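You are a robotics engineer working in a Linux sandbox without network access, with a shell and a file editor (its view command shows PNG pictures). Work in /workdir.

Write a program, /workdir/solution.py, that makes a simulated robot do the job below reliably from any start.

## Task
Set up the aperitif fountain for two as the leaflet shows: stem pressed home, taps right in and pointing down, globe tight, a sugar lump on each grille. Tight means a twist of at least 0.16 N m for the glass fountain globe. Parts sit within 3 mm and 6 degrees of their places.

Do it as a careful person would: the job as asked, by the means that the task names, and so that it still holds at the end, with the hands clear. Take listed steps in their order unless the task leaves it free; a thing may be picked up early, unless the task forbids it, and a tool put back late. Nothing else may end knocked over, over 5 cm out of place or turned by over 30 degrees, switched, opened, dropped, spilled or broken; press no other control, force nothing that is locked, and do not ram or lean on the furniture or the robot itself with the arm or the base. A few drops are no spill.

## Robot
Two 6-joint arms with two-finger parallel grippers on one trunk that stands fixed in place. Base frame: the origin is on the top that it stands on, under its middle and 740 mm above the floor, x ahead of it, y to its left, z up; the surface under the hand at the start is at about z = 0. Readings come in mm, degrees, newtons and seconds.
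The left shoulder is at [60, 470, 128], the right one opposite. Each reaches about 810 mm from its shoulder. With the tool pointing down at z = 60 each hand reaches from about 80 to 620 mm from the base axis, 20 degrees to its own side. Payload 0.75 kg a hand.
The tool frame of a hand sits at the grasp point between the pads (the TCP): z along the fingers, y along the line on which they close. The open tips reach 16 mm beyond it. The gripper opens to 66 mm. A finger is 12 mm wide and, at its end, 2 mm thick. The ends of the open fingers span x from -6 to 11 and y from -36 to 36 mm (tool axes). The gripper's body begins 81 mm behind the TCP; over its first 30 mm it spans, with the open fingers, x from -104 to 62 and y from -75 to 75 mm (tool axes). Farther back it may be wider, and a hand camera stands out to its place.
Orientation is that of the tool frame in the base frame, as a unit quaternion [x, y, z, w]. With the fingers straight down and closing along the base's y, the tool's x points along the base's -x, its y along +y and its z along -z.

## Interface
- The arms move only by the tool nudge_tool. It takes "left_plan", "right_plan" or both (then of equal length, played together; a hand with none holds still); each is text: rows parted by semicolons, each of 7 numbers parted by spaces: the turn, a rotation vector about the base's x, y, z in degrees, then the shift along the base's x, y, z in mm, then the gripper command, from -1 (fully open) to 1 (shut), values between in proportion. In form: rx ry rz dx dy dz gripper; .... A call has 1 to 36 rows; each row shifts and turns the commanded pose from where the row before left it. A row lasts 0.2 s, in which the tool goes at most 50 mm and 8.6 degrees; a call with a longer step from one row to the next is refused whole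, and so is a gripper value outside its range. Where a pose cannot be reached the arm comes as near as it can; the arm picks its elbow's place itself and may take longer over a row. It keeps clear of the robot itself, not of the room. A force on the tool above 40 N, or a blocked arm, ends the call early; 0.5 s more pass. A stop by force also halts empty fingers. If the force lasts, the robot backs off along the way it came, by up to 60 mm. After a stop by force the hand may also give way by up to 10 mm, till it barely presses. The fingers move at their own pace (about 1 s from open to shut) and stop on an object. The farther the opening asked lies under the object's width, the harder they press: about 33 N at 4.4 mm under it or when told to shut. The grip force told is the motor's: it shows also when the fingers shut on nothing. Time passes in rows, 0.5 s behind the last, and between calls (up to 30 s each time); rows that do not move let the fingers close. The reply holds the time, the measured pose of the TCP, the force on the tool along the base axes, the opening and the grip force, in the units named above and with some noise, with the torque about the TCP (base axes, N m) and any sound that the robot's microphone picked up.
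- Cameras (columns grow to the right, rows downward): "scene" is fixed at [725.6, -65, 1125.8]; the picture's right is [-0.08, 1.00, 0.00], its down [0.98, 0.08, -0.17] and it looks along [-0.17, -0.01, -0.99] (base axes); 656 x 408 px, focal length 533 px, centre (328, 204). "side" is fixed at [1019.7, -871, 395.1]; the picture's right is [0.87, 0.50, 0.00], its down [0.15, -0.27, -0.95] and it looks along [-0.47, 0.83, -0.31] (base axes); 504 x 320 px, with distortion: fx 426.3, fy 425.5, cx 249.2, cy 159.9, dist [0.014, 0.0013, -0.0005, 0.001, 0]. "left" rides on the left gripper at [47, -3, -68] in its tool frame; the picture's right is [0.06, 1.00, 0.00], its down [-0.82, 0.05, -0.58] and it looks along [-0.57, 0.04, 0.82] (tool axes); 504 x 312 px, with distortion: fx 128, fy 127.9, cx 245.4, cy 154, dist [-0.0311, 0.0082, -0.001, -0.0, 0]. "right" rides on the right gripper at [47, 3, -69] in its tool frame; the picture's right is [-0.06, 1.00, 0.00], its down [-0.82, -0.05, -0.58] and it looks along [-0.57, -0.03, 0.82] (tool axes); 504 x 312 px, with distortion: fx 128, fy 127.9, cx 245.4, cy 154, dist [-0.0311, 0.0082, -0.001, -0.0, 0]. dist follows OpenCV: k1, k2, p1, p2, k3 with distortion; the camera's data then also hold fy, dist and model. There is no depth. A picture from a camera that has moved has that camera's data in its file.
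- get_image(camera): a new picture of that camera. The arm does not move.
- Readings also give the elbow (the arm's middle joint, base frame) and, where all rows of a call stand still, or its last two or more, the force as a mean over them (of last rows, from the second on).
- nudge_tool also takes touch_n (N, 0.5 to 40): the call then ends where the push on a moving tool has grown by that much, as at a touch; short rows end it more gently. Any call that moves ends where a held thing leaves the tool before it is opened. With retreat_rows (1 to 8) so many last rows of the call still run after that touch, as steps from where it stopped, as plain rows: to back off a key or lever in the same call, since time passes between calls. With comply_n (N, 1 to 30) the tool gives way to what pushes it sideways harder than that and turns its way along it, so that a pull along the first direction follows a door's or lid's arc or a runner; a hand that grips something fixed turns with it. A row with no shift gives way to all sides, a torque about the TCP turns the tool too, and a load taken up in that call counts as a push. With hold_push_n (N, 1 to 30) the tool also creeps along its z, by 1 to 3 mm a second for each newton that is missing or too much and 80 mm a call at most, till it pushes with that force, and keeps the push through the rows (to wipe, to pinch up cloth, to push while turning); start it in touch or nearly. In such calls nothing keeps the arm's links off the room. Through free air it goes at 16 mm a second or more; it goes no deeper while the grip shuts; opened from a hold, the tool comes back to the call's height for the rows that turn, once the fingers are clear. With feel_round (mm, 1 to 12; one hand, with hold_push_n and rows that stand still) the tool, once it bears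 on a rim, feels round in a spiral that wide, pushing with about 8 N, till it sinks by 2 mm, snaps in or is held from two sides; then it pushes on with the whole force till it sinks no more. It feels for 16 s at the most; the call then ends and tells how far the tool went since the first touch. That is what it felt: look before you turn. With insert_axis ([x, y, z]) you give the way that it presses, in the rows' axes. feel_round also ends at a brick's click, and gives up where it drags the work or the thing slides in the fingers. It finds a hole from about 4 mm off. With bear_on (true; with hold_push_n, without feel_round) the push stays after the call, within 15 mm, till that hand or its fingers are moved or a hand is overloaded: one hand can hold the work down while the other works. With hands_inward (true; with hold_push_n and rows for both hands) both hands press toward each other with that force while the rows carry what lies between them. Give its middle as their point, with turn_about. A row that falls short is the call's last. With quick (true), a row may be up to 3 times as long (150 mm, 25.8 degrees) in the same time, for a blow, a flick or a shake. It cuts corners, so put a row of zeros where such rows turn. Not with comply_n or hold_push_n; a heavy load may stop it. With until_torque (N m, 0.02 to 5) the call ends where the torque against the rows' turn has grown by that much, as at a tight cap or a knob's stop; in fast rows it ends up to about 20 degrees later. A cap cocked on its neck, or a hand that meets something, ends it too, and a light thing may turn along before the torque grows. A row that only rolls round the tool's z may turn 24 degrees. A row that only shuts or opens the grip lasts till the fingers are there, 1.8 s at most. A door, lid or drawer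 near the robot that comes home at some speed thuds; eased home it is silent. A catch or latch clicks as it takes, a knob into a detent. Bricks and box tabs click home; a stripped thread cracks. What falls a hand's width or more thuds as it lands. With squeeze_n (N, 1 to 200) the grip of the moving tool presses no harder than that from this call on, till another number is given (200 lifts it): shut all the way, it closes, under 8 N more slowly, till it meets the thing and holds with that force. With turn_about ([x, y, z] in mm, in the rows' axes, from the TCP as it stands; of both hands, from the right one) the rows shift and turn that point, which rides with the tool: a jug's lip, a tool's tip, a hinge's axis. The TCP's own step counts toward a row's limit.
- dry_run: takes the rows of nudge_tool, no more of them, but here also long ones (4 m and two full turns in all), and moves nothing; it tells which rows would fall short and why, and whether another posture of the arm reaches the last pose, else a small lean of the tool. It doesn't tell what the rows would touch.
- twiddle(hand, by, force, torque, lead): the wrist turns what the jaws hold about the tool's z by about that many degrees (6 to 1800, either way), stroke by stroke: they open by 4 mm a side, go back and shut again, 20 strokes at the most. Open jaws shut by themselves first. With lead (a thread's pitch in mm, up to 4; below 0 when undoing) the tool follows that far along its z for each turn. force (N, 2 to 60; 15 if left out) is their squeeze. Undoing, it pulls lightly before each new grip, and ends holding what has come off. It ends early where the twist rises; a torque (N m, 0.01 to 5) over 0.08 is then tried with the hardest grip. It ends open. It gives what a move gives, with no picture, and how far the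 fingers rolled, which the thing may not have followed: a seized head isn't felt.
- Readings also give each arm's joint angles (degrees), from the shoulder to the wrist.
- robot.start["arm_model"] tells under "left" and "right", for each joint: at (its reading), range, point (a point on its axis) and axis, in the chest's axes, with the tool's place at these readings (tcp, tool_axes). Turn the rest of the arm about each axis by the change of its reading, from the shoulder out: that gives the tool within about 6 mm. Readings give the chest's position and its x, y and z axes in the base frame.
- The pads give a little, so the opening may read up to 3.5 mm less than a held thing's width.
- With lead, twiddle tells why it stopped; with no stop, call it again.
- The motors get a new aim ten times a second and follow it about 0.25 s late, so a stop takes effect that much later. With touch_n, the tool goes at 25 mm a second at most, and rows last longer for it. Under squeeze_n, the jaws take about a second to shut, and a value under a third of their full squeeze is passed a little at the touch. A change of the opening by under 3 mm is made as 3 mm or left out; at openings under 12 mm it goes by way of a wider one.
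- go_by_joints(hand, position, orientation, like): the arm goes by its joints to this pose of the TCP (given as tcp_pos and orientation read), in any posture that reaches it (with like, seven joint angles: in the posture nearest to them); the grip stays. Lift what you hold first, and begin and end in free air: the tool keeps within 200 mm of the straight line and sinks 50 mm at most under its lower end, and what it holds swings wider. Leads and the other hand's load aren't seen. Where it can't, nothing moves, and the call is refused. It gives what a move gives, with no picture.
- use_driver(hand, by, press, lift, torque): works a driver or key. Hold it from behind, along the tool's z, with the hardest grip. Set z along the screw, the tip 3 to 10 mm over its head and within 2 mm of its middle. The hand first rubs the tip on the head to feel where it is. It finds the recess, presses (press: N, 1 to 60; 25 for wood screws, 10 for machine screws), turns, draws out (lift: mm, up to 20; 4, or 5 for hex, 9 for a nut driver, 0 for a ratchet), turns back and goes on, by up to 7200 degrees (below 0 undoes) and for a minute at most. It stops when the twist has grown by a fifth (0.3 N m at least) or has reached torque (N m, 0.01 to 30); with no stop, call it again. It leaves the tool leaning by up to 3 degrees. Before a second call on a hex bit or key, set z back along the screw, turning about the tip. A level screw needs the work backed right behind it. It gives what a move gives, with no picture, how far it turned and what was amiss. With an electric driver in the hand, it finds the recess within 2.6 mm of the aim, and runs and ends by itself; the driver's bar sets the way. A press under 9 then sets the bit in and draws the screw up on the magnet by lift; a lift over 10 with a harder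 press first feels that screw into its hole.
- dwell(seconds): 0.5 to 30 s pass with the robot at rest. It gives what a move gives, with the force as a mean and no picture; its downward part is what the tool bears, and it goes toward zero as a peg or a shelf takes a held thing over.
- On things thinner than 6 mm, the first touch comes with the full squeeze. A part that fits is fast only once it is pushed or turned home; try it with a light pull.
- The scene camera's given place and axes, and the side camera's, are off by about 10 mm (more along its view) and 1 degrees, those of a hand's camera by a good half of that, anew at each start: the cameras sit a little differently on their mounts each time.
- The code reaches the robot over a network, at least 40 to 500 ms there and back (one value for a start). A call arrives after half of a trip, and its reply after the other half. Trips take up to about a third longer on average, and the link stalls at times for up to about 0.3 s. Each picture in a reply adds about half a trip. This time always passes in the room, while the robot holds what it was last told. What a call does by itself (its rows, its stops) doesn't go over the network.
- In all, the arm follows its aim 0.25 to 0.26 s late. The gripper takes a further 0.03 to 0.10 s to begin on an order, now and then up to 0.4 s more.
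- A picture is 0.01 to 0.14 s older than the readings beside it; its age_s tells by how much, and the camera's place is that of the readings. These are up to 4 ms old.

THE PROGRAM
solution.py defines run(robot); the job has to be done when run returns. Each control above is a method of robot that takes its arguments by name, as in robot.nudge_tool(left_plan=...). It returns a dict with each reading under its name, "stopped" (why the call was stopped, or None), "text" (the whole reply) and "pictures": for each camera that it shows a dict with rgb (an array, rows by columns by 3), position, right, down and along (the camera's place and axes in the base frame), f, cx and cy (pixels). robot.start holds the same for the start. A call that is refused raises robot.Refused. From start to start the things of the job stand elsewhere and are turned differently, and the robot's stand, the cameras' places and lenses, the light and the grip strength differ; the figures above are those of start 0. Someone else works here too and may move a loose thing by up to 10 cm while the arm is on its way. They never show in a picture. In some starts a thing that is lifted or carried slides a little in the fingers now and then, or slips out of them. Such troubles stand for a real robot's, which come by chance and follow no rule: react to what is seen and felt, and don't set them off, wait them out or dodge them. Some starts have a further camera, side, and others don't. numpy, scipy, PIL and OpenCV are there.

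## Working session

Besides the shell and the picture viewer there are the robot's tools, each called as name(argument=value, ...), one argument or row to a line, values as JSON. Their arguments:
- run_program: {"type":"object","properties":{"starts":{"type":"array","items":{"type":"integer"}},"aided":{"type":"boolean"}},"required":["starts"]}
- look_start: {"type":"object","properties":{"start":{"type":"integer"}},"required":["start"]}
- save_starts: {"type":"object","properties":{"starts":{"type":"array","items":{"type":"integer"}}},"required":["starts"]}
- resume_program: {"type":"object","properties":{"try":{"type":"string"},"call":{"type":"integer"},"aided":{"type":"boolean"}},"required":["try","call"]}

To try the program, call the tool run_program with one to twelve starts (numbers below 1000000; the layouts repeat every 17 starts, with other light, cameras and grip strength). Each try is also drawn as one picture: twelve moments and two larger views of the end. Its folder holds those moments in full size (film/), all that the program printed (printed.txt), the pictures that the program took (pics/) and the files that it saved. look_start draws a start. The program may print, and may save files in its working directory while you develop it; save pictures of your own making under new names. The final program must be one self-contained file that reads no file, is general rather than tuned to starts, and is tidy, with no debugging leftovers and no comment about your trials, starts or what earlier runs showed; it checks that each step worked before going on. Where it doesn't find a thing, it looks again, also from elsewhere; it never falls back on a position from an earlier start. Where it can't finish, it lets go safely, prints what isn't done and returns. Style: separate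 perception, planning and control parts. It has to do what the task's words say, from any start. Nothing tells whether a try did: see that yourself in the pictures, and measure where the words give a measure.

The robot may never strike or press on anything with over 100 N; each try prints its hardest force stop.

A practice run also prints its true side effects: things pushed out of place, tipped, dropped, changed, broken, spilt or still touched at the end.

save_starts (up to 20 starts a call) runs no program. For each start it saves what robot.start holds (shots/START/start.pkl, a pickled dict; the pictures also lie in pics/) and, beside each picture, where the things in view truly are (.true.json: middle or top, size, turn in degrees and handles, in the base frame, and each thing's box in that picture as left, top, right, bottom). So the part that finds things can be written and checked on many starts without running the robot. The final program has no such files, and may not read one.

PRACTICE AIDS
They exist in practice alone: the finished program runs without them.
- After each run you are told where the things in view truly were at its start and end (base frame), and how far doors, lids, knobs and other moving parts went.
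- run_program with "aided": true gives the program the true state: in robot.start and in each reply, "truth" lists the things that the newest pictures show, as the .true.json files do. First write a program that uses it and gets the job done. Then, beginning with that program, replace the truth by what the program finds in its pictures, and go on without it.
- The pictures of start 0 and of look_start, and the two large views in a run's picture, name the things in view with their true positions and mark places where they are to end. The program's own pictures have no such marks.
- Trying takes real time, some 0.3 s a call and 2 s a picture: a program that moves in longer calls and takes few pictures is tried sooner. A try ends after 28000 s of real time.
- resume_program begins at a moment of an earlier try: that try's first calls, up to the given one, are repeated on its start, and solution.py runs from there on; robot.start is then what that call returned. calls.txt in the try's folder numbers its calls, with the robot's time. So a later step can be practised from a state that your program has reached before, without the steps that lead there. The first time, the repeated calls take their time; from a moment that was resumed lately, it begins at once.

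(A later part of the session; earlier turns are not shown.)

View /workdir/v/s0_scene.png

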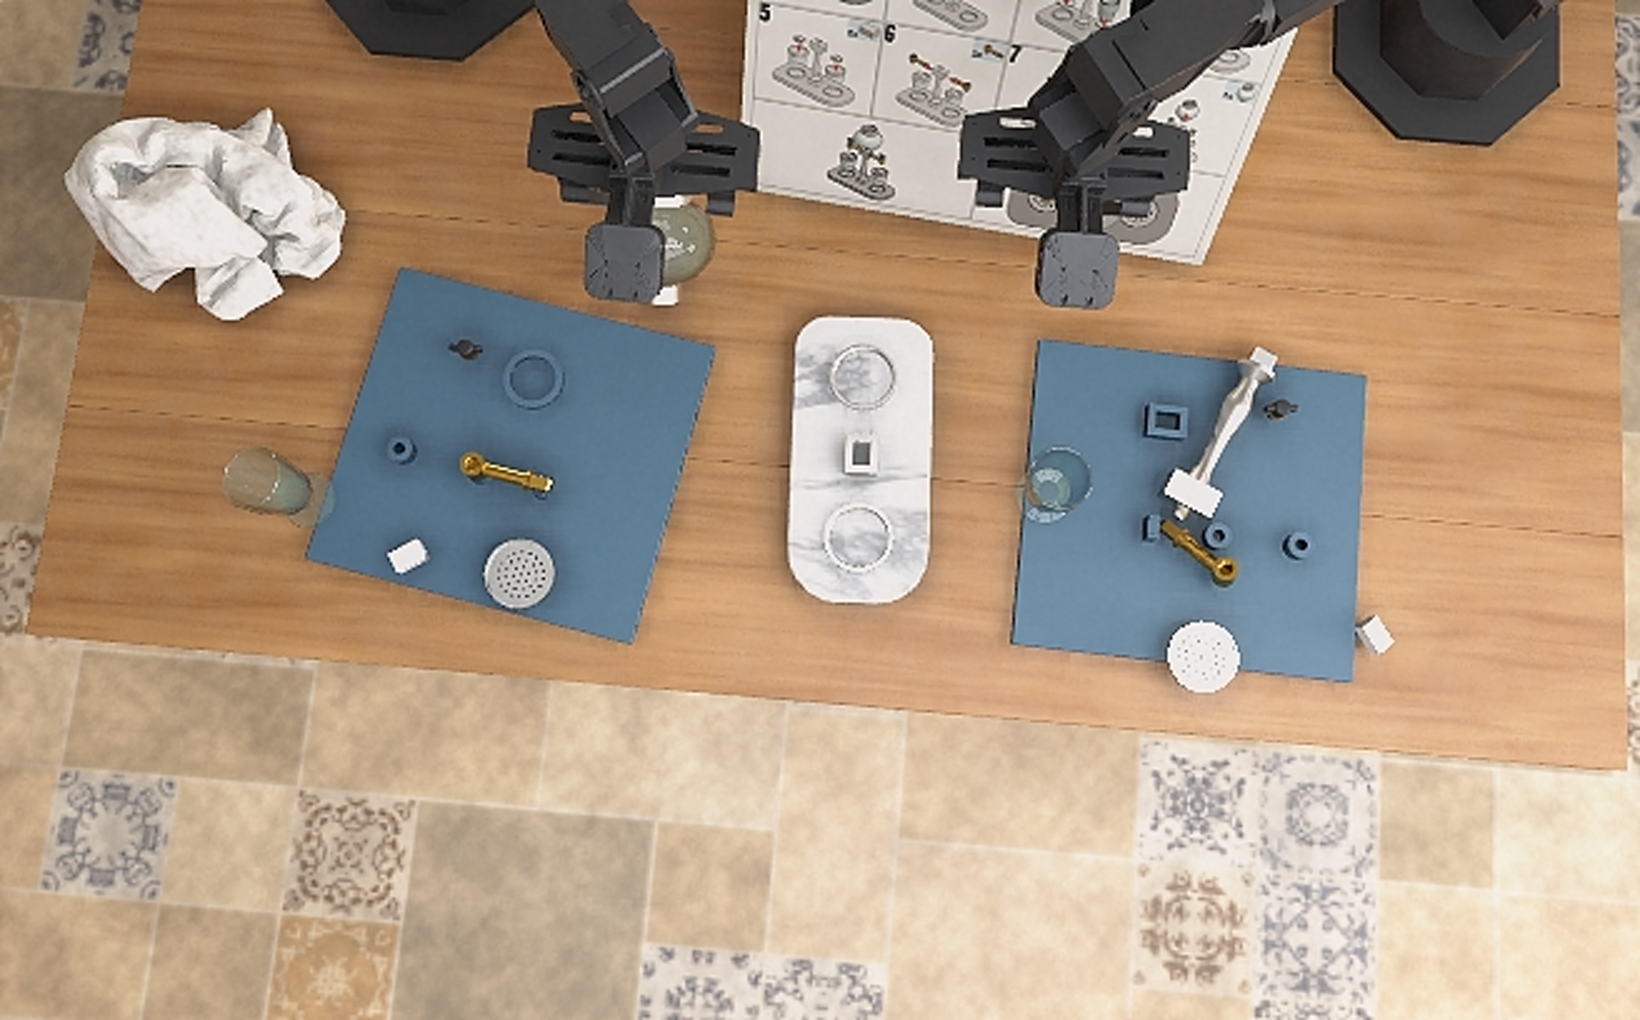

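View /workdir/v/s0_side.png

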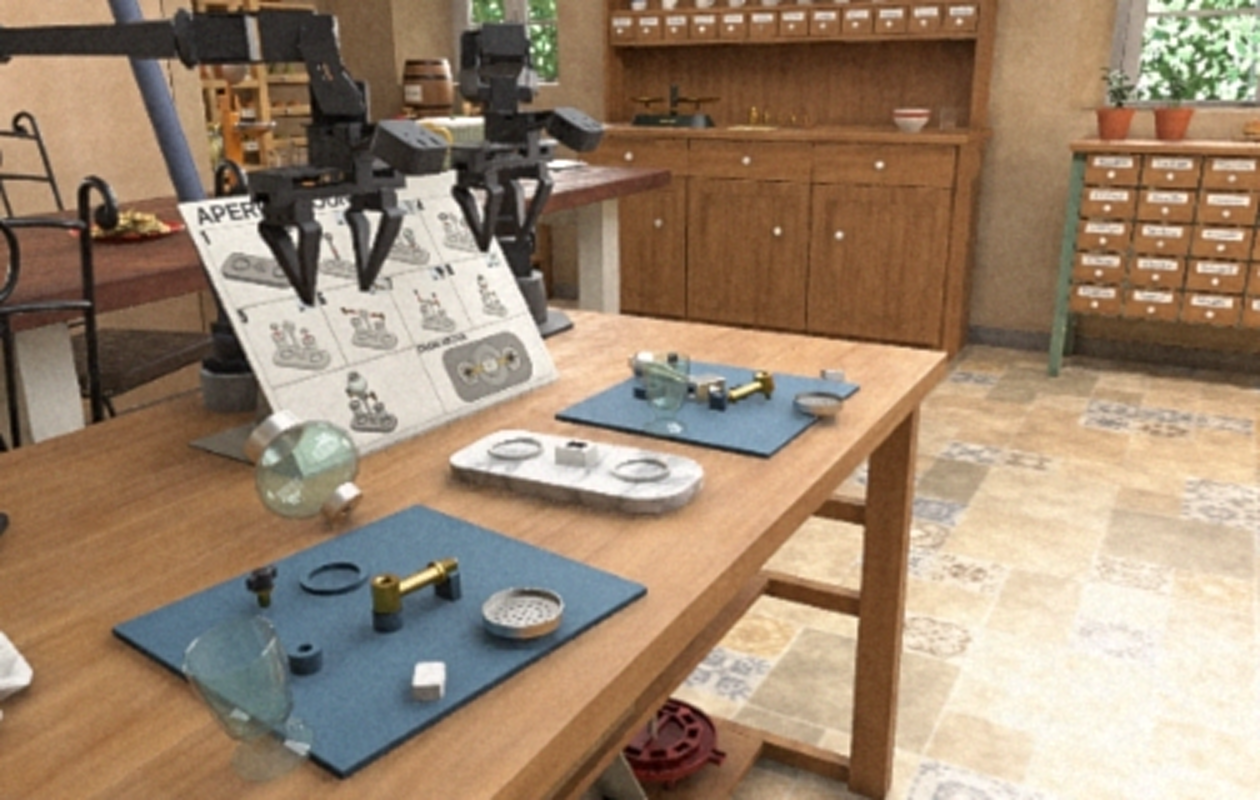

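```bash
cd /workdir; cat > tools_show.py <<'EOF'
import json,sys
for s in map(int,sys.argv[1:]):
    th={}
    for c in ['scene','side','left','right']:
        try: d=json.load(open(f'shots/{s}/pics/000_{c}.true.json'))
        except: continue
        for t in d['things']:
            th[(t['name'],str(t.get('centre',t.get('top'))))]=t
    print('---',s)
    for t in th.values():
        if 'size' not in t: print('  ',{k:v for k,v in t.items() if k!='box'}); continue
        print('  %-18s'%t['name'][-18:],[int(x) for x in t['centre']],'yaw',int(t['yaw']),'tilt',t['tilt'], t['size'] if t['name'].split()[-1] not in ('plinth','glass','grille','lump','tap','key','stem','globe','leaflet') else '')
EOF
python3 tools_show.py $(seq 3 16) | grep -v board
```

```text
--- 3
  le fountain plinth [447, 36, 19] yaw -12 tilt 0 
  aperitif glass     [512, -185, 49] yaw 60 tilt 0 
  sugar grille       [639, -171, 16] yaw 79 tilt 0 
  sugar lump         [595, -369, 14] yaw 131 tilt 0 
  brass fountain tap [537, -297, 28] yaw -90 tilt 1 
  black tap key      [516, -478, 8] yaw -10 tilt 96 
  aperitif glass     [493, 183, 49] yaw 4 tilt 0 
  sugar grille       [618, 289, 16] yaw 176 tilt 0 
  sugar lump         [589, 454, 11] yaw 140 tilt 22 
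  brass fountain tap [484, 411, 18] yaw -60 tilt 15 
  black tap key      [577, 334, 16] yaw 103 tilt 96 
  fountain stem      [404, 315, 20] yaw 100 tilt 89 
  ass fountain globe [391, -180, 60] yaw 124 tilt 0 
   {'name': 'striped t-shirt', 'centre': [326.0, -576.0, 31.0], 'corners': [[229.0, -540.0, 17.0], [318.0, -688.0, 49.0], [424.0, -550.0, 13.0], [351.0, -462.0, 3.0]], 'top_z': 96.0, 'own_corners': [[292.0, -548.0, 2.0], [350.0, -559.0, 1.0], [412.0, -544.0, 1.0], [278.0, -613.0, 1.0]], 'lies_open': 0.2, 'neck': [390.0, -595.0, 19.0]}
  f fountain leaflet [193, -32, 133] yaw 91 tilt 0 
  with fountain stem [514, 305, 15] yaw 87 tilt 0 
--- 4
  le fountain plinth [491, -7, 19] yaw 20 tilt 0 
  aperitif glass     [517, -180, 49] yaw -59 tilt 0 
  sugar grille       [625, -291, 16] yaw 61 tilt 0 
  sugar lump         [642, -359, 14] yaw 40 tilt 0 
  brass fountain tap [508, -281, 18] yaw -109 tilt 15 
  black tap key      [383, -359, 23] yaw -83 tilt 0 
  aperitif glass     [545, 195, 49] yaw -131 tilt 0 
  sugar grille       [657, 278, 16] yaw 90 tilt 0 
  sugar lump         [635, 421, 14] yaw -34 tilt 0 
  brass fountain tap [510, 326, 24] yaw 168 tilt 2 
  black tap key      [472, 402, 23] yaw 79 tilt 0 
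  fountain stem      [411, 326, 19] yaw -109 tilt 95 
  ass fountain globe [272, -266, 46] yaw -100 tilt 113 
  f fountain leaflet [165, 37, 133] yaw 90 tilt 0 
   {'name': 'striped t-shirt', 'centre': [326.0, -576.0, 31.0], 'corners': [[229.0, -540.0, 17.0], [318.0, -687.0, 49.0], [425.0, -550.0, 13.0], [351.0, -462.0, 3.0]], 'top_z': 96.0, 'own_corners': [[292.0, -548.0, 2.0], [350.0, -559.0, 1.0], [412.0, -544.0, 1.0], [278.0, -613.0, 1.0]], 'lies_open': 0.2, 'neck': [391.0, -595.0, 19.0]}
  with fountain stem [524, 300, 15] yaw 89 tilt 0 
--- 5
  le fountain plinth [534, 84, 19] yaw 16 tilt 0 
  aperitif glass     [356, -52, 45] yaw 99 tilt 15 
  sugar grille       [643, -242, 16] yaw 15 tilt 0 
  sugar lump         [596, -333, 14] yaw -88 tilt 0 
  brass fountain tap [486, -288, 18] yaw -45 tilt 15 
  black tap key      [483, -144, 23] yaw -129 tilt 0 
  aperitif glass     [610, 265, 49] yaw -18 tilt 0 
  sugar grille       [655, 358, 14] yaw -77 tilt 18 
  sugar lump         [586, 424, 14] yaw -42 tilt 0 
  brass fountain tap [518, 377, 18] yaw -112 tilt 15 
  black tap key      [396, 252, 15] yaw -7 tilt 0 
  fountain stem      [374, 320, 19] yaw -123 tilt 95 
  ass fountain globe [278, -172, 44] yaw 52 tilt 103 
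  f fountain leaflet [178, 139, 133] yaw 89 tilt 0 
   {'name': 'striped t-shirt', 'centre': [326.0, -476.0, 31.0], 'corners': [[229.0, -440.0, 17.0], [318.0, -587.0, 49.0], [425.0, -450.0, 13.0], [351.0, -362.0, 3.0]], 'top_z': 96.0, 'own_corners': [[292.0, -448.0, 2.0], [350.0, -459.0, 1.0], [412.0, -444.0, 1.0], [278.0, -513.0, 1.0]], 'lies_open': 0.2, 'neck': [391.0, -495.0, 19.0]}
  with fountain stem [512, 405, 15] yaw 90 tilt 0 
--- 6
  le fountain plinth [546, 57, 19] yaw 6 tilt 0 
  aperitif glass     [599, -79, 49] yaw 176 tilt 0 
  sugar grille       [603, -251, 16] yaw 53 tilt 0 
  sugar lump         [608, -339, 14] yaw 15 tilt 0 
  brass fountain tap [492, -205, 18] yaw -44 tilt 15 
  black tap key      [505, -285, 23] yaw -143 tilt 0 
  aperitif glass     [603, 259, 46] yaw 69 tilt 16 
  sugar grille       [621, 448, 16] yaw -24 tilt 0 
  sugar lump         [603, 528, 14] yaw 116 tilt 0 
  brass fountain tap [503, 395, 18] yaw 45 tilt 15 
  black tap key      [441, 488, 23] yaw -16 tilt 0 
  fountain stem      [377, 409, 19] yaw -129 tilt 95 
  ass fountain globe [315, -177, 44] yaw 114 tilt 55 
  f fountain leaflet [186, -1, 133] yaw 89 tilt 0 
   {'name': 'striped t-shirt', 'centre': [326.0, -476.0, 31.0], 'corners': [[229.0, -440.0, 17.0], [318.0, -587.0, 49.0], [425.0, -450.0, 13.0], [351.0, -362.0, 3.0]], 'top_z': 96.0, 'own_corners': [[292.0, -448.0, 2.0], [350.0, -459.0, 1.0], [412.0, -444.0, 1.0], [278.0, -513.0, 1.0]], 'lies_open': 0.2, 'neck': [391.0, -495.0, 19.0]}
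  with fountain stem [510, 428, 15] yaw 86 tilt 0 
--- 7
  le fountain plinth [489, 93, 19] yaw 166 tilt 0 
  aperitif glass     [632, -49, 45] yaw 103 tilt 15 
  sugar grille       [582, -254, 16] yaw -72 tilt 0 
  sugar lump         [569, -330, 14] yaw 57 tilt 0 
  brass fountain tap [495, -188, 18] yaw 58 tilt 15 
  black tap key      [488, -64, 23] yaw 143 tilt 0 
  aperitif glass     [539, 284, 49] yaw -87 tilt 0 
  sugar grille       [644, 374, 14] yaw 132 tilt 19 
  sugar lump         [623, 510, 14] yaw 14 tilt 0 
  brass fountain tap [514, 450, 18] yaw -174 tilt 15 
  black tap key      [520, 350, 23] yaw -20 tilt 0 
  fountain stem      [437, 326, 23] yaw 75 tilt 92 
  ass fountain globe [280, -157, 47] yaw -109 tilt 103 
  f fountain leaflet [192, 162, 133] yaw 80 tilt 0 
  ith fountain globe [506, -204, 15] yaw 86 tilt 0 
  with fountain stem [504, 410, 15] yaw 86 tilt 0 
--- 8
  le fountain plinth [538, 87, 19] yaw 1 tilt 0 
  aperitif glass     [635, -301, 49] yaw 1 tilt 0 
  sugar grille       [609, -212, 16] yaw 86 tilt 0 
  sugar lump         [562, -372, 9] yaw -12 tilt 90 
  brass fountain tap [540, -199, 28] yaw -94 tilt 1 
  black tap key      [517, -274, 23] yaw 72 tilt 0 
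  aperitif glass     [588, 304, 49] yaw -179 tilt 0 
  sugar grille       [633, 487, 15] yaw 77 tilt 20 
  sugar lump         [596, 564, 13] yaw 142 tilt 29 
  brass fountain tap [500, 408, 18] yaw 134 tilt 15 
  black tap key      [569, 440, 23] yaw 144 tilt 0 
  fountain stem      [377, 389, 19] yaw 112 tilt 88 
  ass fountain globe [415, -146, 60] yaw -145 tilt 0 
  f fountain leaflet [183, 102, 133] yaw 86 tilt 0 
  ith fountain globe [514, -205, 15] yaw 86 tilt 0 
  with fountain stem [512, 390, 15] yaw 104 tilt 0 
--- 9
  le fountain plinth [479, -17, 19] yaw -10 tilt 0 
  aperitif glass     [496, -152, 49] yaw 179 tilt 0 
  sugar grille       [613, -261, 16] yaw 171 tilt 0 
  sugar lump         [629, -384, 14] yaw 114 tilt 0 
  brass fountain tap [458, -356, 18] yaw 50 tilt 15 
  black tap key      [596, -462, 15] yaw -41 tilt 0 
  aperitif glass     [669, 196, 46] yaw -110 tilt 17 
  sugar grille       [610, 338, 16] yaw -100 tilt 0 
  sugar lump         [630, 415, 14] yaw -138 tilt 0 
  brass fountain tap [530, 245, 18] yaw -90 tilt 15 
  black tap key      [491, 402, 23] yaw -39 tilt 0 
  fountain stem      [413, 217, 20] yaw 124 tilt 89 
  ass fountain globe [343, -304, 52] yaw 147 tilt 0 
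  ith fountain globe [506, -291, 15] yaw 90 tilt 0 
  f fountain leaflet [175, 90, 133] yaw 88 tilt 0 
--- 10
  le fountain plinth [546, -11, 19] yaw -28 tilt 0 
  aperitif glass     [636, -445, 49] yaw 91 tilt 0 
  sugar grille       [614, -315, 16] yaw 90 tilt 0 
  sugar lump         [602, -390, 14] yaw -72 tilt 0 
  brass fountain tap [549, -196, 17] yaw -69 tilt 90 
  black tap key      [502, -430, 23] yaw 7 tilt 0 
  aperitif glass     [516, 440, 49] yaw -124 tilt 0 
  sugar grille       [652, 242, 15] yaw -163 tilt 21 
  sugar lump         [623, 393, 14] yaw 50 tilt 0 
  brass fountain tap [497, 270, 18] yaw -104 tilt 15 
  black tap key      [619, 146, 15] yaw 133 tilt 0 
  fountain stem      [408, 213, 20] yaw 74 tilt 89 
  ass fountain globe [390, -220, 60] yaw 170 tilt 0 
  f fountain leaflet [187, -86, 133] yaw 94 tilt 0 
  with fountain stem [512, 305, 15] yaw 90 tilt 0 
  ith fountain globe [519, -316, 15] yaw 90 tilt 0 
--- 11
  le fountain plinth [502, 6, 19] yaw -158 tilt 0 
  aperitif glass     [538, -162, 49] yaw 147 tilt 0 
  sugar grille       [641, -291, 16] yaw 124 tilt 0 
  sugar lump         [592, -372, 14] yaw -178 tilt 0 
  brass fountain tap [551, -293, 28] yaw -86 tilt 1 
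  black tap key      [543, -425, 23] yaw -151 tilt 0 
  aperitif glass     [704, 232, 23] yaw 91 tilt 92 
  sugar grille       [596, 380, 16] yaw 147 tilt 0 
  sugar lump         [535, 463, 14] yaw -65 tilt 0 
  brass fountain tap [506, 268, 18] yaw -114 tilt 15 
  black tap key      [518, 350, 23] yaw 160 tilt 0 
  fountain stem      [392, 234, 20] yaw 116 tilt 89 
  ass fountain globe [284, -273, 44] yaw -59 tilt 103 
  f fountain leaflet [180, 97, 133] yaw 93 tilt 0 
  with fountain stem [485, 351, 15] yaw 92 tilt 0 
  ith fountain globe [527, -302, 15] yaw 94 tilt 0 
--- 12
  le fountain plinth [499, -32, 19] yaw -175 tilt 0 
  aperitif glass     [627, -194, 49] yaw -14 tilt 0 
  sugar grille       [623, -322, 16] yaw 89 tilt 0 
  sugar lump         [639, -411, 14] yaw -80 tilt 0 
  brass fountain tap [517, -240, 18] yaw -11 tilt 15 
  black tap key      [458, -419, 23] yaw 175 tilt 0 
  aperitif glass     [465, 358, 49] yaw -2 tilt 0 
  sugar grille       [655, 286, 16] yaw 174 tilt 0 
  sugar lump         [626, 367, 14] yaw 86 tilt 0 
  brass fountain tap [530, 172, 17] yaw 63 tilt 90 
  black tap key      [604, 455, 15] yaw -119 tilt 0 
  fountain stem      [409, 263, 20] yaw 140 tilt 89 
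  ass fountain globe [356, -319, 52] yaw -6 tilt 0 
  f fountain leaflet [177, 62, 133] yaw 85 tilt 0 
  ith fountain globe [528, -321, 15] yaw 89 tilt 0 
  with fountain stem [526, 288, 15] yaw 86 tilt 0 
--- 13
  le fountain plinth [510, -16, 19] yaw -20 tilt 0 
  aperitif glass     [609, -187, 49] yaw 37 tilt 0 
  sugar grille       [580, -386, 16] yaw 88 tilt 0 
  sugar lump         [579, -456, 13] yaw -102 tilt 28 
  brass fountain tap [515, -300, 28] yaw -88 tilt 1 
  black tap key      [512, -180, 23] yaw 101 tilt 0 
  aperitif glass     [514, 201, 49] yaw 10 tilt 0 
  sugar grille       [645, 339, 13] yaw -164 tilt 16 
  sugar lump         [585, 464, 12] yaw -32 tilt 24 
  brass fountain tap [567, 397, 18] yaw -160 tilt 15 
  black tap key      [478, 388, 23] yaw -63 tilt 0 
  fountain stem      [401, 262, 20] yaw 125 tilt 89 
  ass fountain globe [410, -265, 60] yaw 64 tilt 0 
  f fountain leaflet [184, 106, 133] yaw 91 tilt 0 
  ith fountain globe [490, -309, 15] yaw 92 tilt 0 
  with fountain stem [506, 295, 15] yaw 101 tilt 0 
--- 14
  le fountain plinth [545, 4, 19] yaw -135 tilt 0 
  aperitif glass     [555, -186, 49] yaw 76 tilt 0 
  sugar grille       [658, -357, 14] yaw 88 tilt 18 
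  sugar lump         [574, -441, 14] yaw -130 tilt 0 
  brass fountain tap [538, -322, 24] yaw 99 tilt 1 
  black tap key      [633, -437, 23] yaw -8 tilt 0 
  aperitif glass     [549, 213, 49] yaw 33 tilt 0 
  sugar grille       [609, 299, 16] yaw -66 tilt 0 
  sugar lump         [617, 447, 14] yaw 96 tilt 0 
  brass fountain tap [509, 306, 18] yaw 167 tilt 15 
  black tap key      [524, 385, 23] yaw -52 tilt 0 
  fountain stem      [391, 283, 23] yaw -134 tilt 92 
  ass fountain globe [414, -226, 60] yaw -42 tilt 0 
  f fountain leaflet [184, 92, 133] yaw 90 tilt 0 
  ith fountain globe [519, -304, 15] yaw 84 tilt 0 
  with fountain stem [486, 329, 15] yaw 87 tilt 0 
--- 15
  le fountain plinth [472, -13, 19] yaw 94 tilt 0 
  aperitif glass     [603, -165, 49] yaw -145 tilt 0 
  sugar grille       [640, -300, 16] yaw -87 tilt 0 
  sugar lump         [588, -363, 14] yaw -151 tilt 0 
  brass fountain tap [491, -190, 18] yaw -137 tilt 15 
  black tap key      [613, -408, 23] yaw -122 tilt 0 
  aperitif glass     [505, 313, 49] yaw 174 tilt 0 
  sugar grille       [604, 344, 16] yaw 9 tilt 0 
  sugar lump         [602, 459, 14] yaw -114 tilt 0 
  brass fountain tap [459, 384, 18] yaw -25 tilt 15 
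  black tap key      [651, 398, 23] yaw -1 tilt 0 
  fountain stem      [422, 212, 20] yaw 45 tilt 90 
  ass fountain globe [447, -303, 60] yaw 90 tilt 0 
  f fountain leaflet [189, -91, 133] yaw 84 tilt 0 
  with fountain stem [531, 327, 15] yaw 90 tilt 0 
  ith fountain globe [512, -305, 15] yaw 90 tilt 0 
--- 16
  le fountain plinth [534, -16, 19] yaw -170 tilt 0 
  aperitif glass     [640, -202, 49] yaw -115 tilt 0 
  sugar grille       [606, -333, 16] yaw 98 tilt 0 
  sugar lump         [640, -447, 12] yaw -10 tilt 25 
  brass fountain tap [548, -245, 18] yaw -21 tilt 15 
  black tap key      [568, -484, 8] yaw -158 tilt 96 
  aperitif glass     [607, 469, 45] yaw -115 tilt 13 
  sugar grille       [655, 271, 16] yaw 4 tilt 0 
  sugar lump         [657, 377, 14] yaw -64 tilt 0 
  brass fountain tap [523, 307, 18] yaw 146 tilt 15 
  black tap key      [470, 429, 23] yaw -130 tilt 0 
  fountain stem      [469, 161, 19] yaw -117 tilt 88 
  ass fountain globe [437, -238, 60] yaw 102 tilt 0 
  f fountain leaflet [176, 93, 133] yaw 92 tilt 0 
   {'name': 'striped t-shirt', 'centre': [326.0, -576.0, 31.0], 'corners': [[229.0, -540.0, 17.0], [318.0, -687.0, 49.0], [425.0, -550.0, 13.0], [351.0, -462.0, 3.0]], 'top_z': 96.0, 'own_corners': [[292.0, -548.0, 2.0], [350.0, -559.0, 1.0], [412.0, -544.0, 1.0], [278.0, -613.0, 1.0]], 'lies_open': 0.2, 'neck': [391.0, -595.0, 19.0]}
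  with fountain stem [528, 301, 15] yaw 91 tilt 0 
```

```bash
cd /workdir; python3 -c "
import cv2,numpy as np
for k,ss in enumerate([range(1,7),range(7,13),range(13,17)]):
    ims=[cv2.resize(cv2.imread(f'shots/{s}/pics/000_scene.png'),None,fx=1.3,fy=1.3,interpolation=cv2.INTER_CUBIC) for s in ss]
    print([i.shape for i in ims])
    h=max(i.shape[0] for i in ims); w=max(i.shape[1] for i in ims)
    o=np.zeros((h*((len(ims)+1)//2),w*2,3),np.uint8)
    for j,i in enumerate(ims):
        cv2.putText(i,str(ss[j]),(10,30),0,1,(0,0,255),2)
        o[j//2*h:j//2*h+i.shape[0],j%2*w:j%2*w+i.shape[1]]=i
    cv2.imwrite(f'v/all{k}.jpg',o,[1,92])
"
```

```text
[(530, 853, 3), (530, 853, 3), (530, 853, 3), (530, 853, 3), (530, 853, 3), (530, 853, 3)]
[(530, 853, 3), (530, 853, 3), (530, 853, 3), (530, 853, 3), (530, 853, 3), (530, 853, 3)]
[(530, 853, 3), (530, 853, 3), (530, 853, 3), (530, 853, 3)]
```

View /workdir/v/all0.jpg

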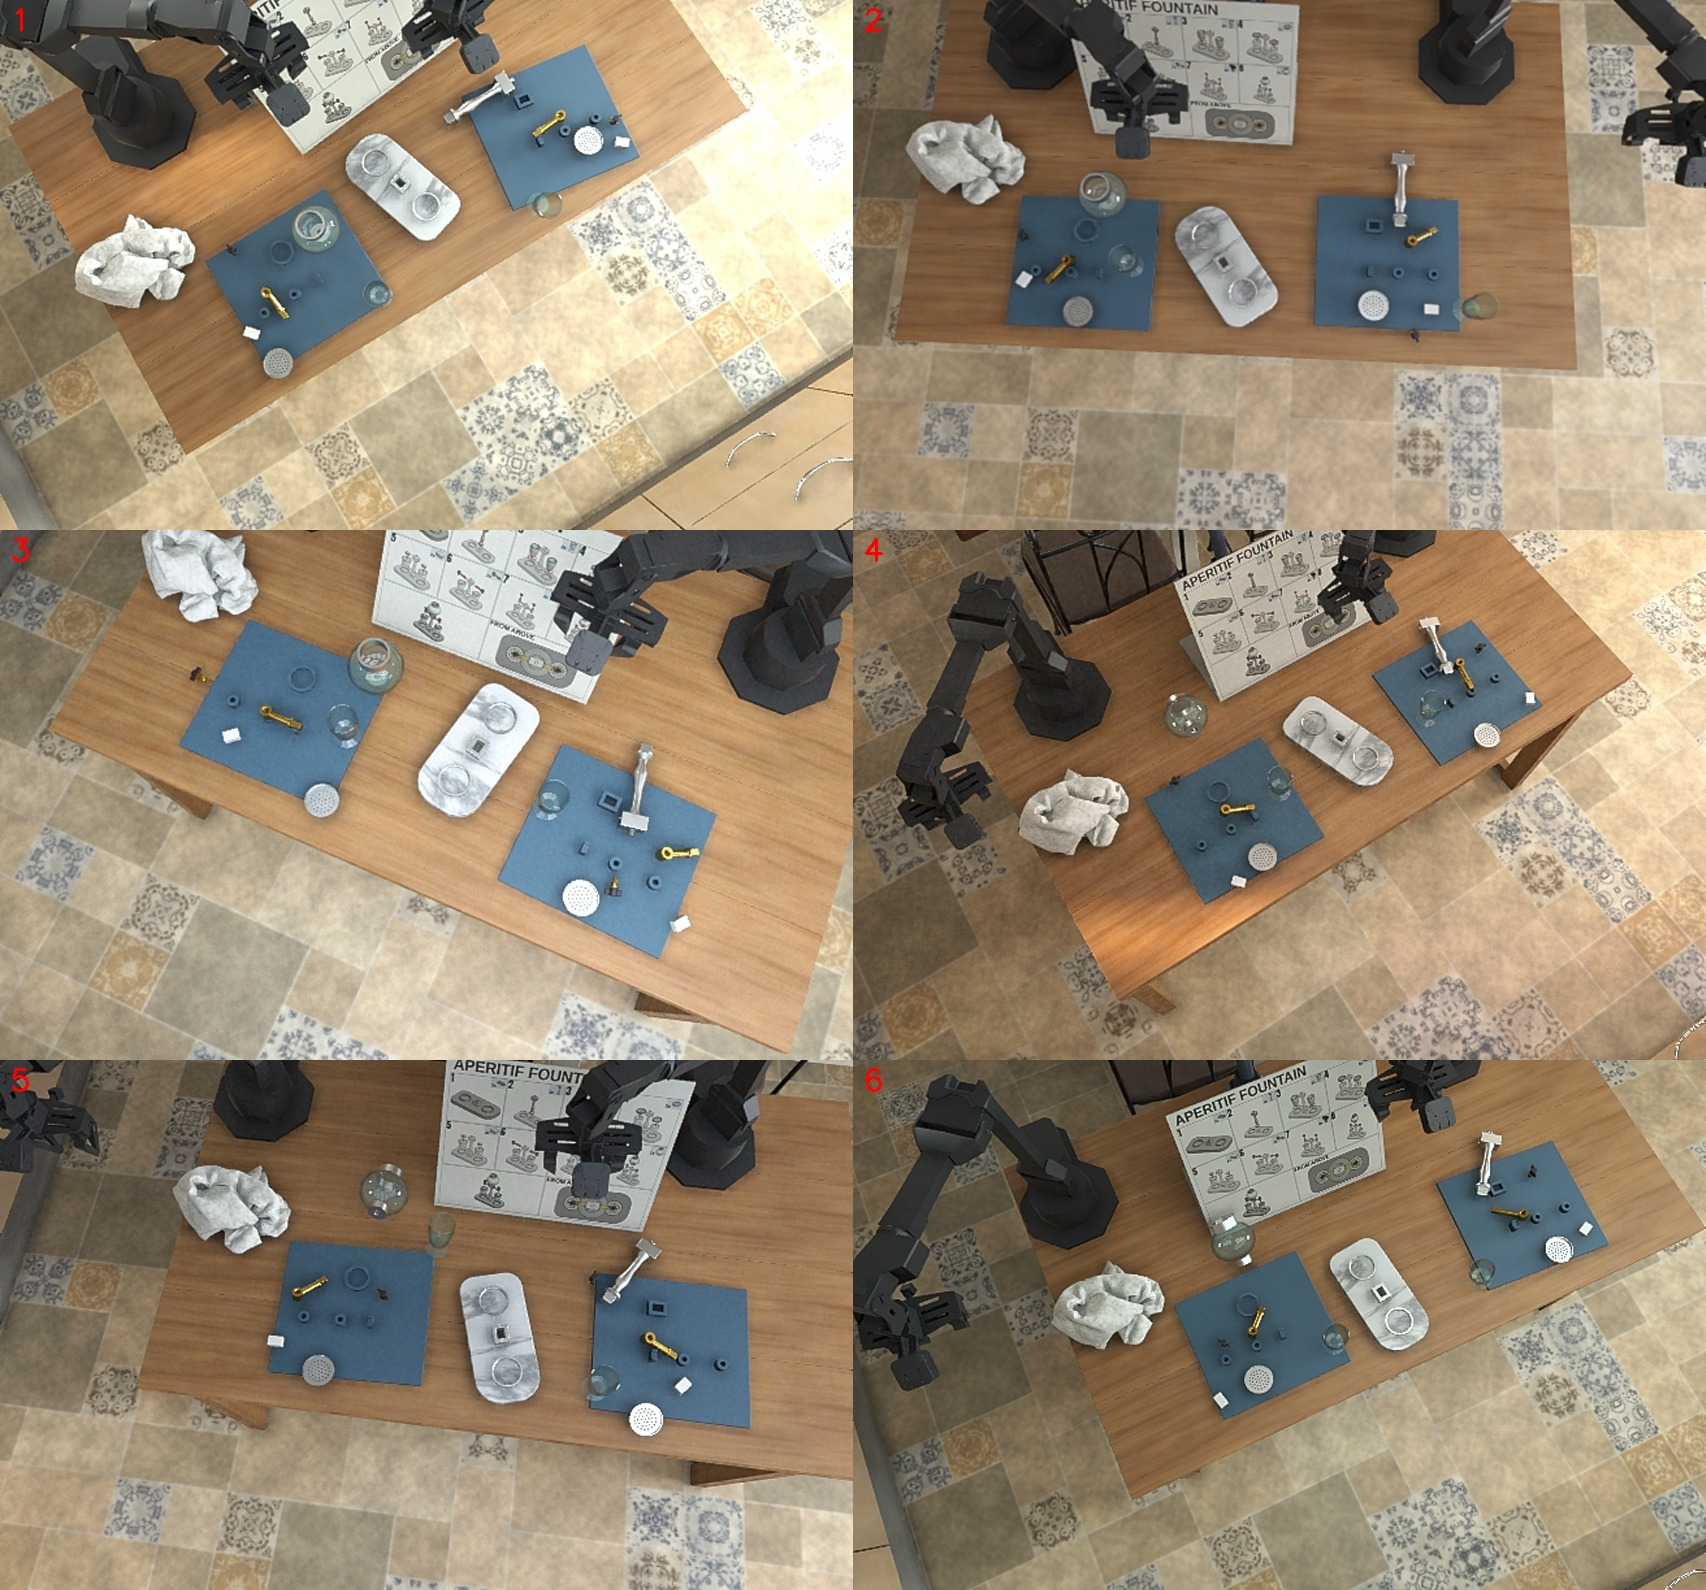

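View /workdir/v/all1.jpg

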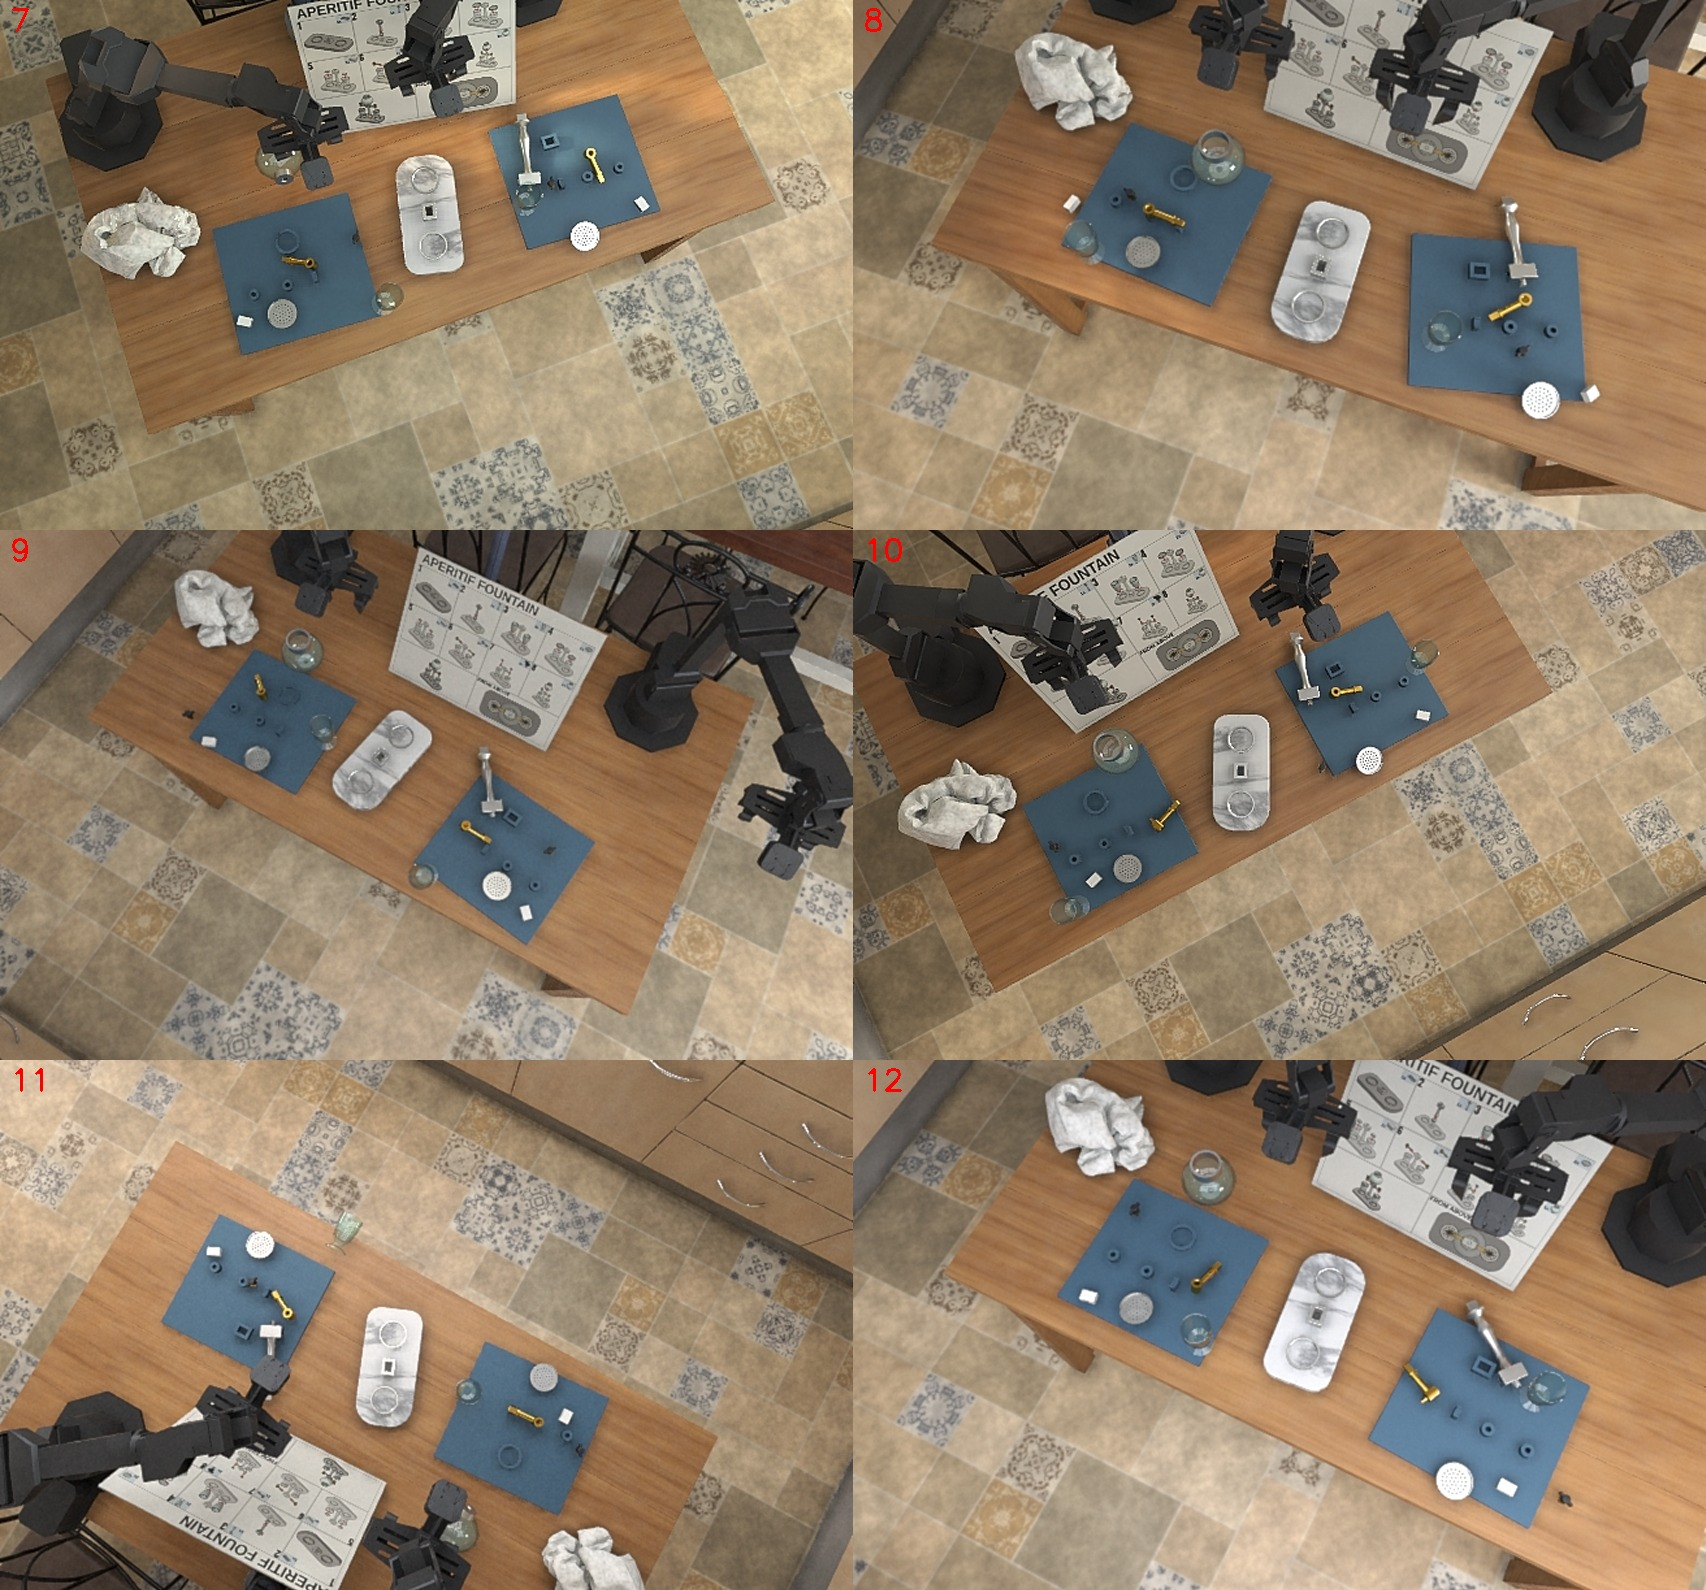

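View /workdir/v/all2.jpg

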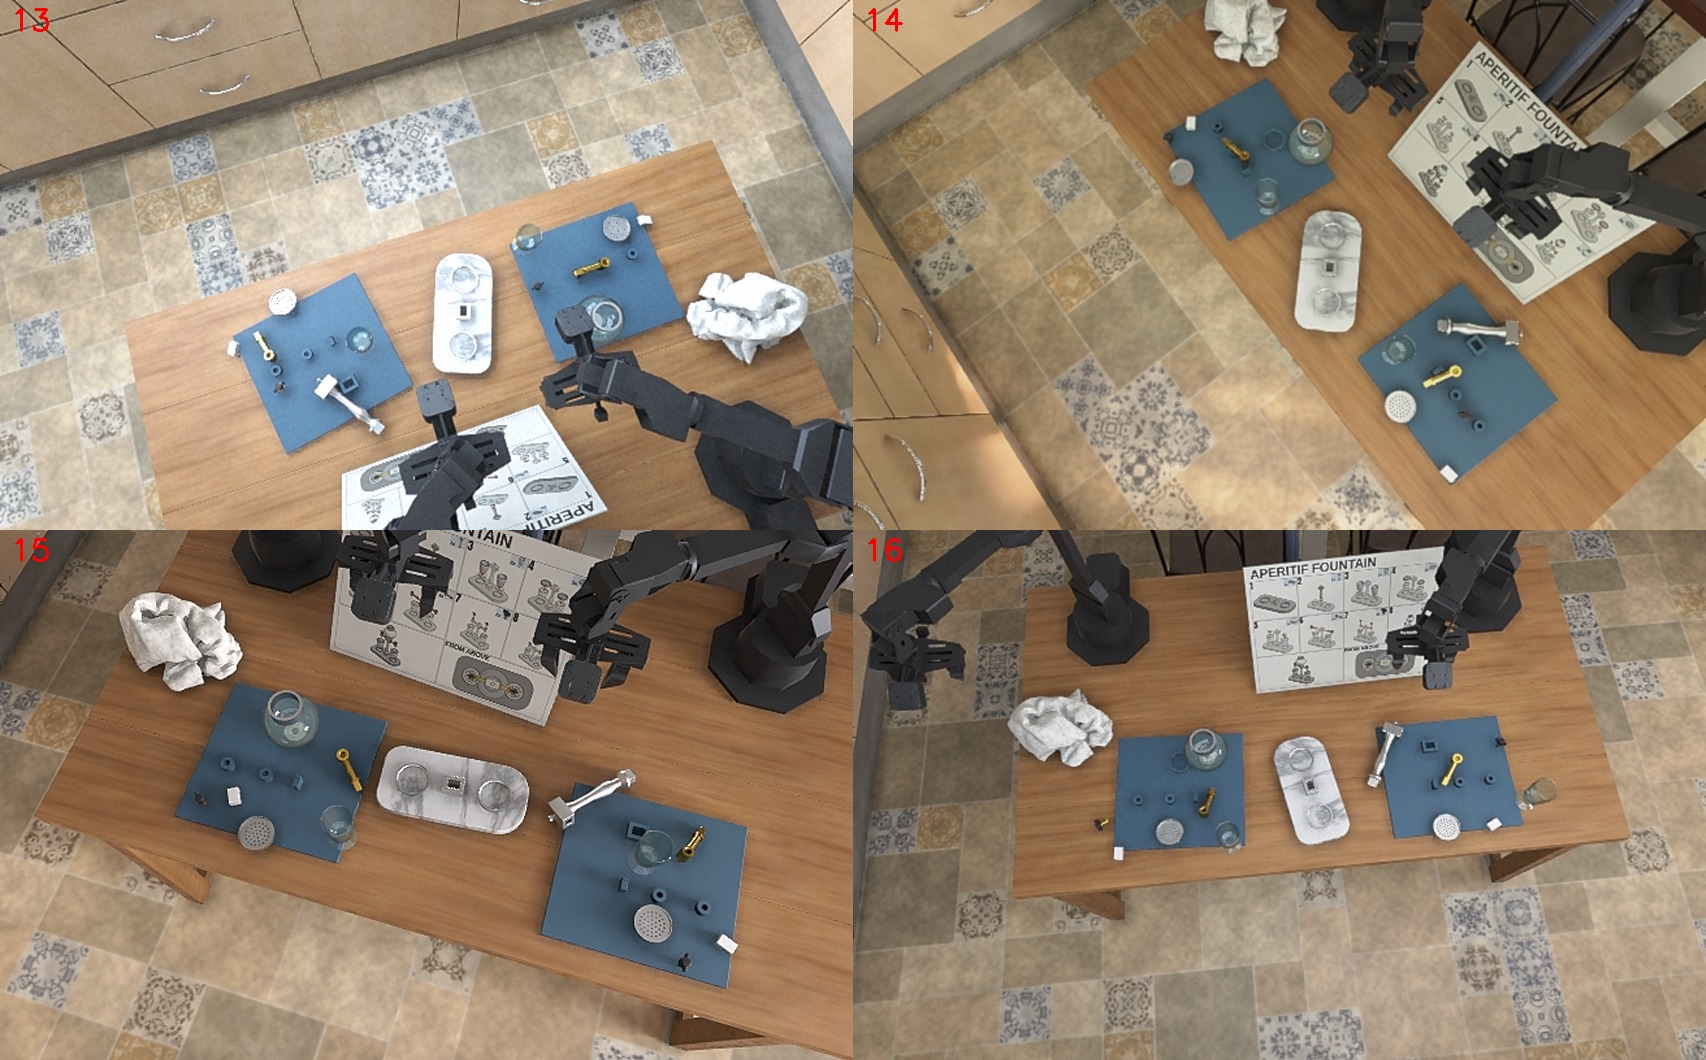

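```bash
cd /workdir; cat > solution.py <<'EOF'
import numpy as np, os, time, sys
from scipy.spatial.transform import Rotation as Rot
def run(robot):
    print(os.getcwd(), os.listdir('.'), os.path.exists('/workdir/tools_show.py'), os.cpu_count(), [a for a in dir(robot) if not a.startswith('_')])
    s=robot.start
    print(s.keys())
    print(s.get('truth'))
    def pose(r,h): return np.array(r[h+'_tcp_pos']), Rot.from_quat(r[h+'_orientation'])
    t0=time.time()
    r=robot.nudge_tool(left_plan='0 0 0 0 0 0 -1')
    print(time.time()-t0, r['text'], list(r['pictures']), r.keys())
    for i in range(3):
        t0=time.time()
        r=robot.nudge_tool(left_plan='0 0 0 20 0 20 -1')
        print(time.time()-t0, r['t'], r['left_tcp_pos'], r['left_orientation'], list(r['pictures']))
    for i in range(3):
        r=robot.nudge_tool(left_plan='0 0 0 0 0 0 -1')
        print(r['t'], r['left_tcp_pos'], r['left_orientation'], list(r['pictures']))
    t0=time.time()
    r=robot.dwell(seconds=1); print(time.time()-t0,r['text'])
    t0=time.time()
    r=robot.get_image(camera='left'); print(time.time()-t0,r['text'], r.keys())
    r=robot.dry_run(left_plan='0 0 170 0 0 0 -1'); print(r)
    r=robot.dry_run(left_plan='0 0 -170 0 0 0 -1'); print(r)
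EOF
```

```text
(no output)
```

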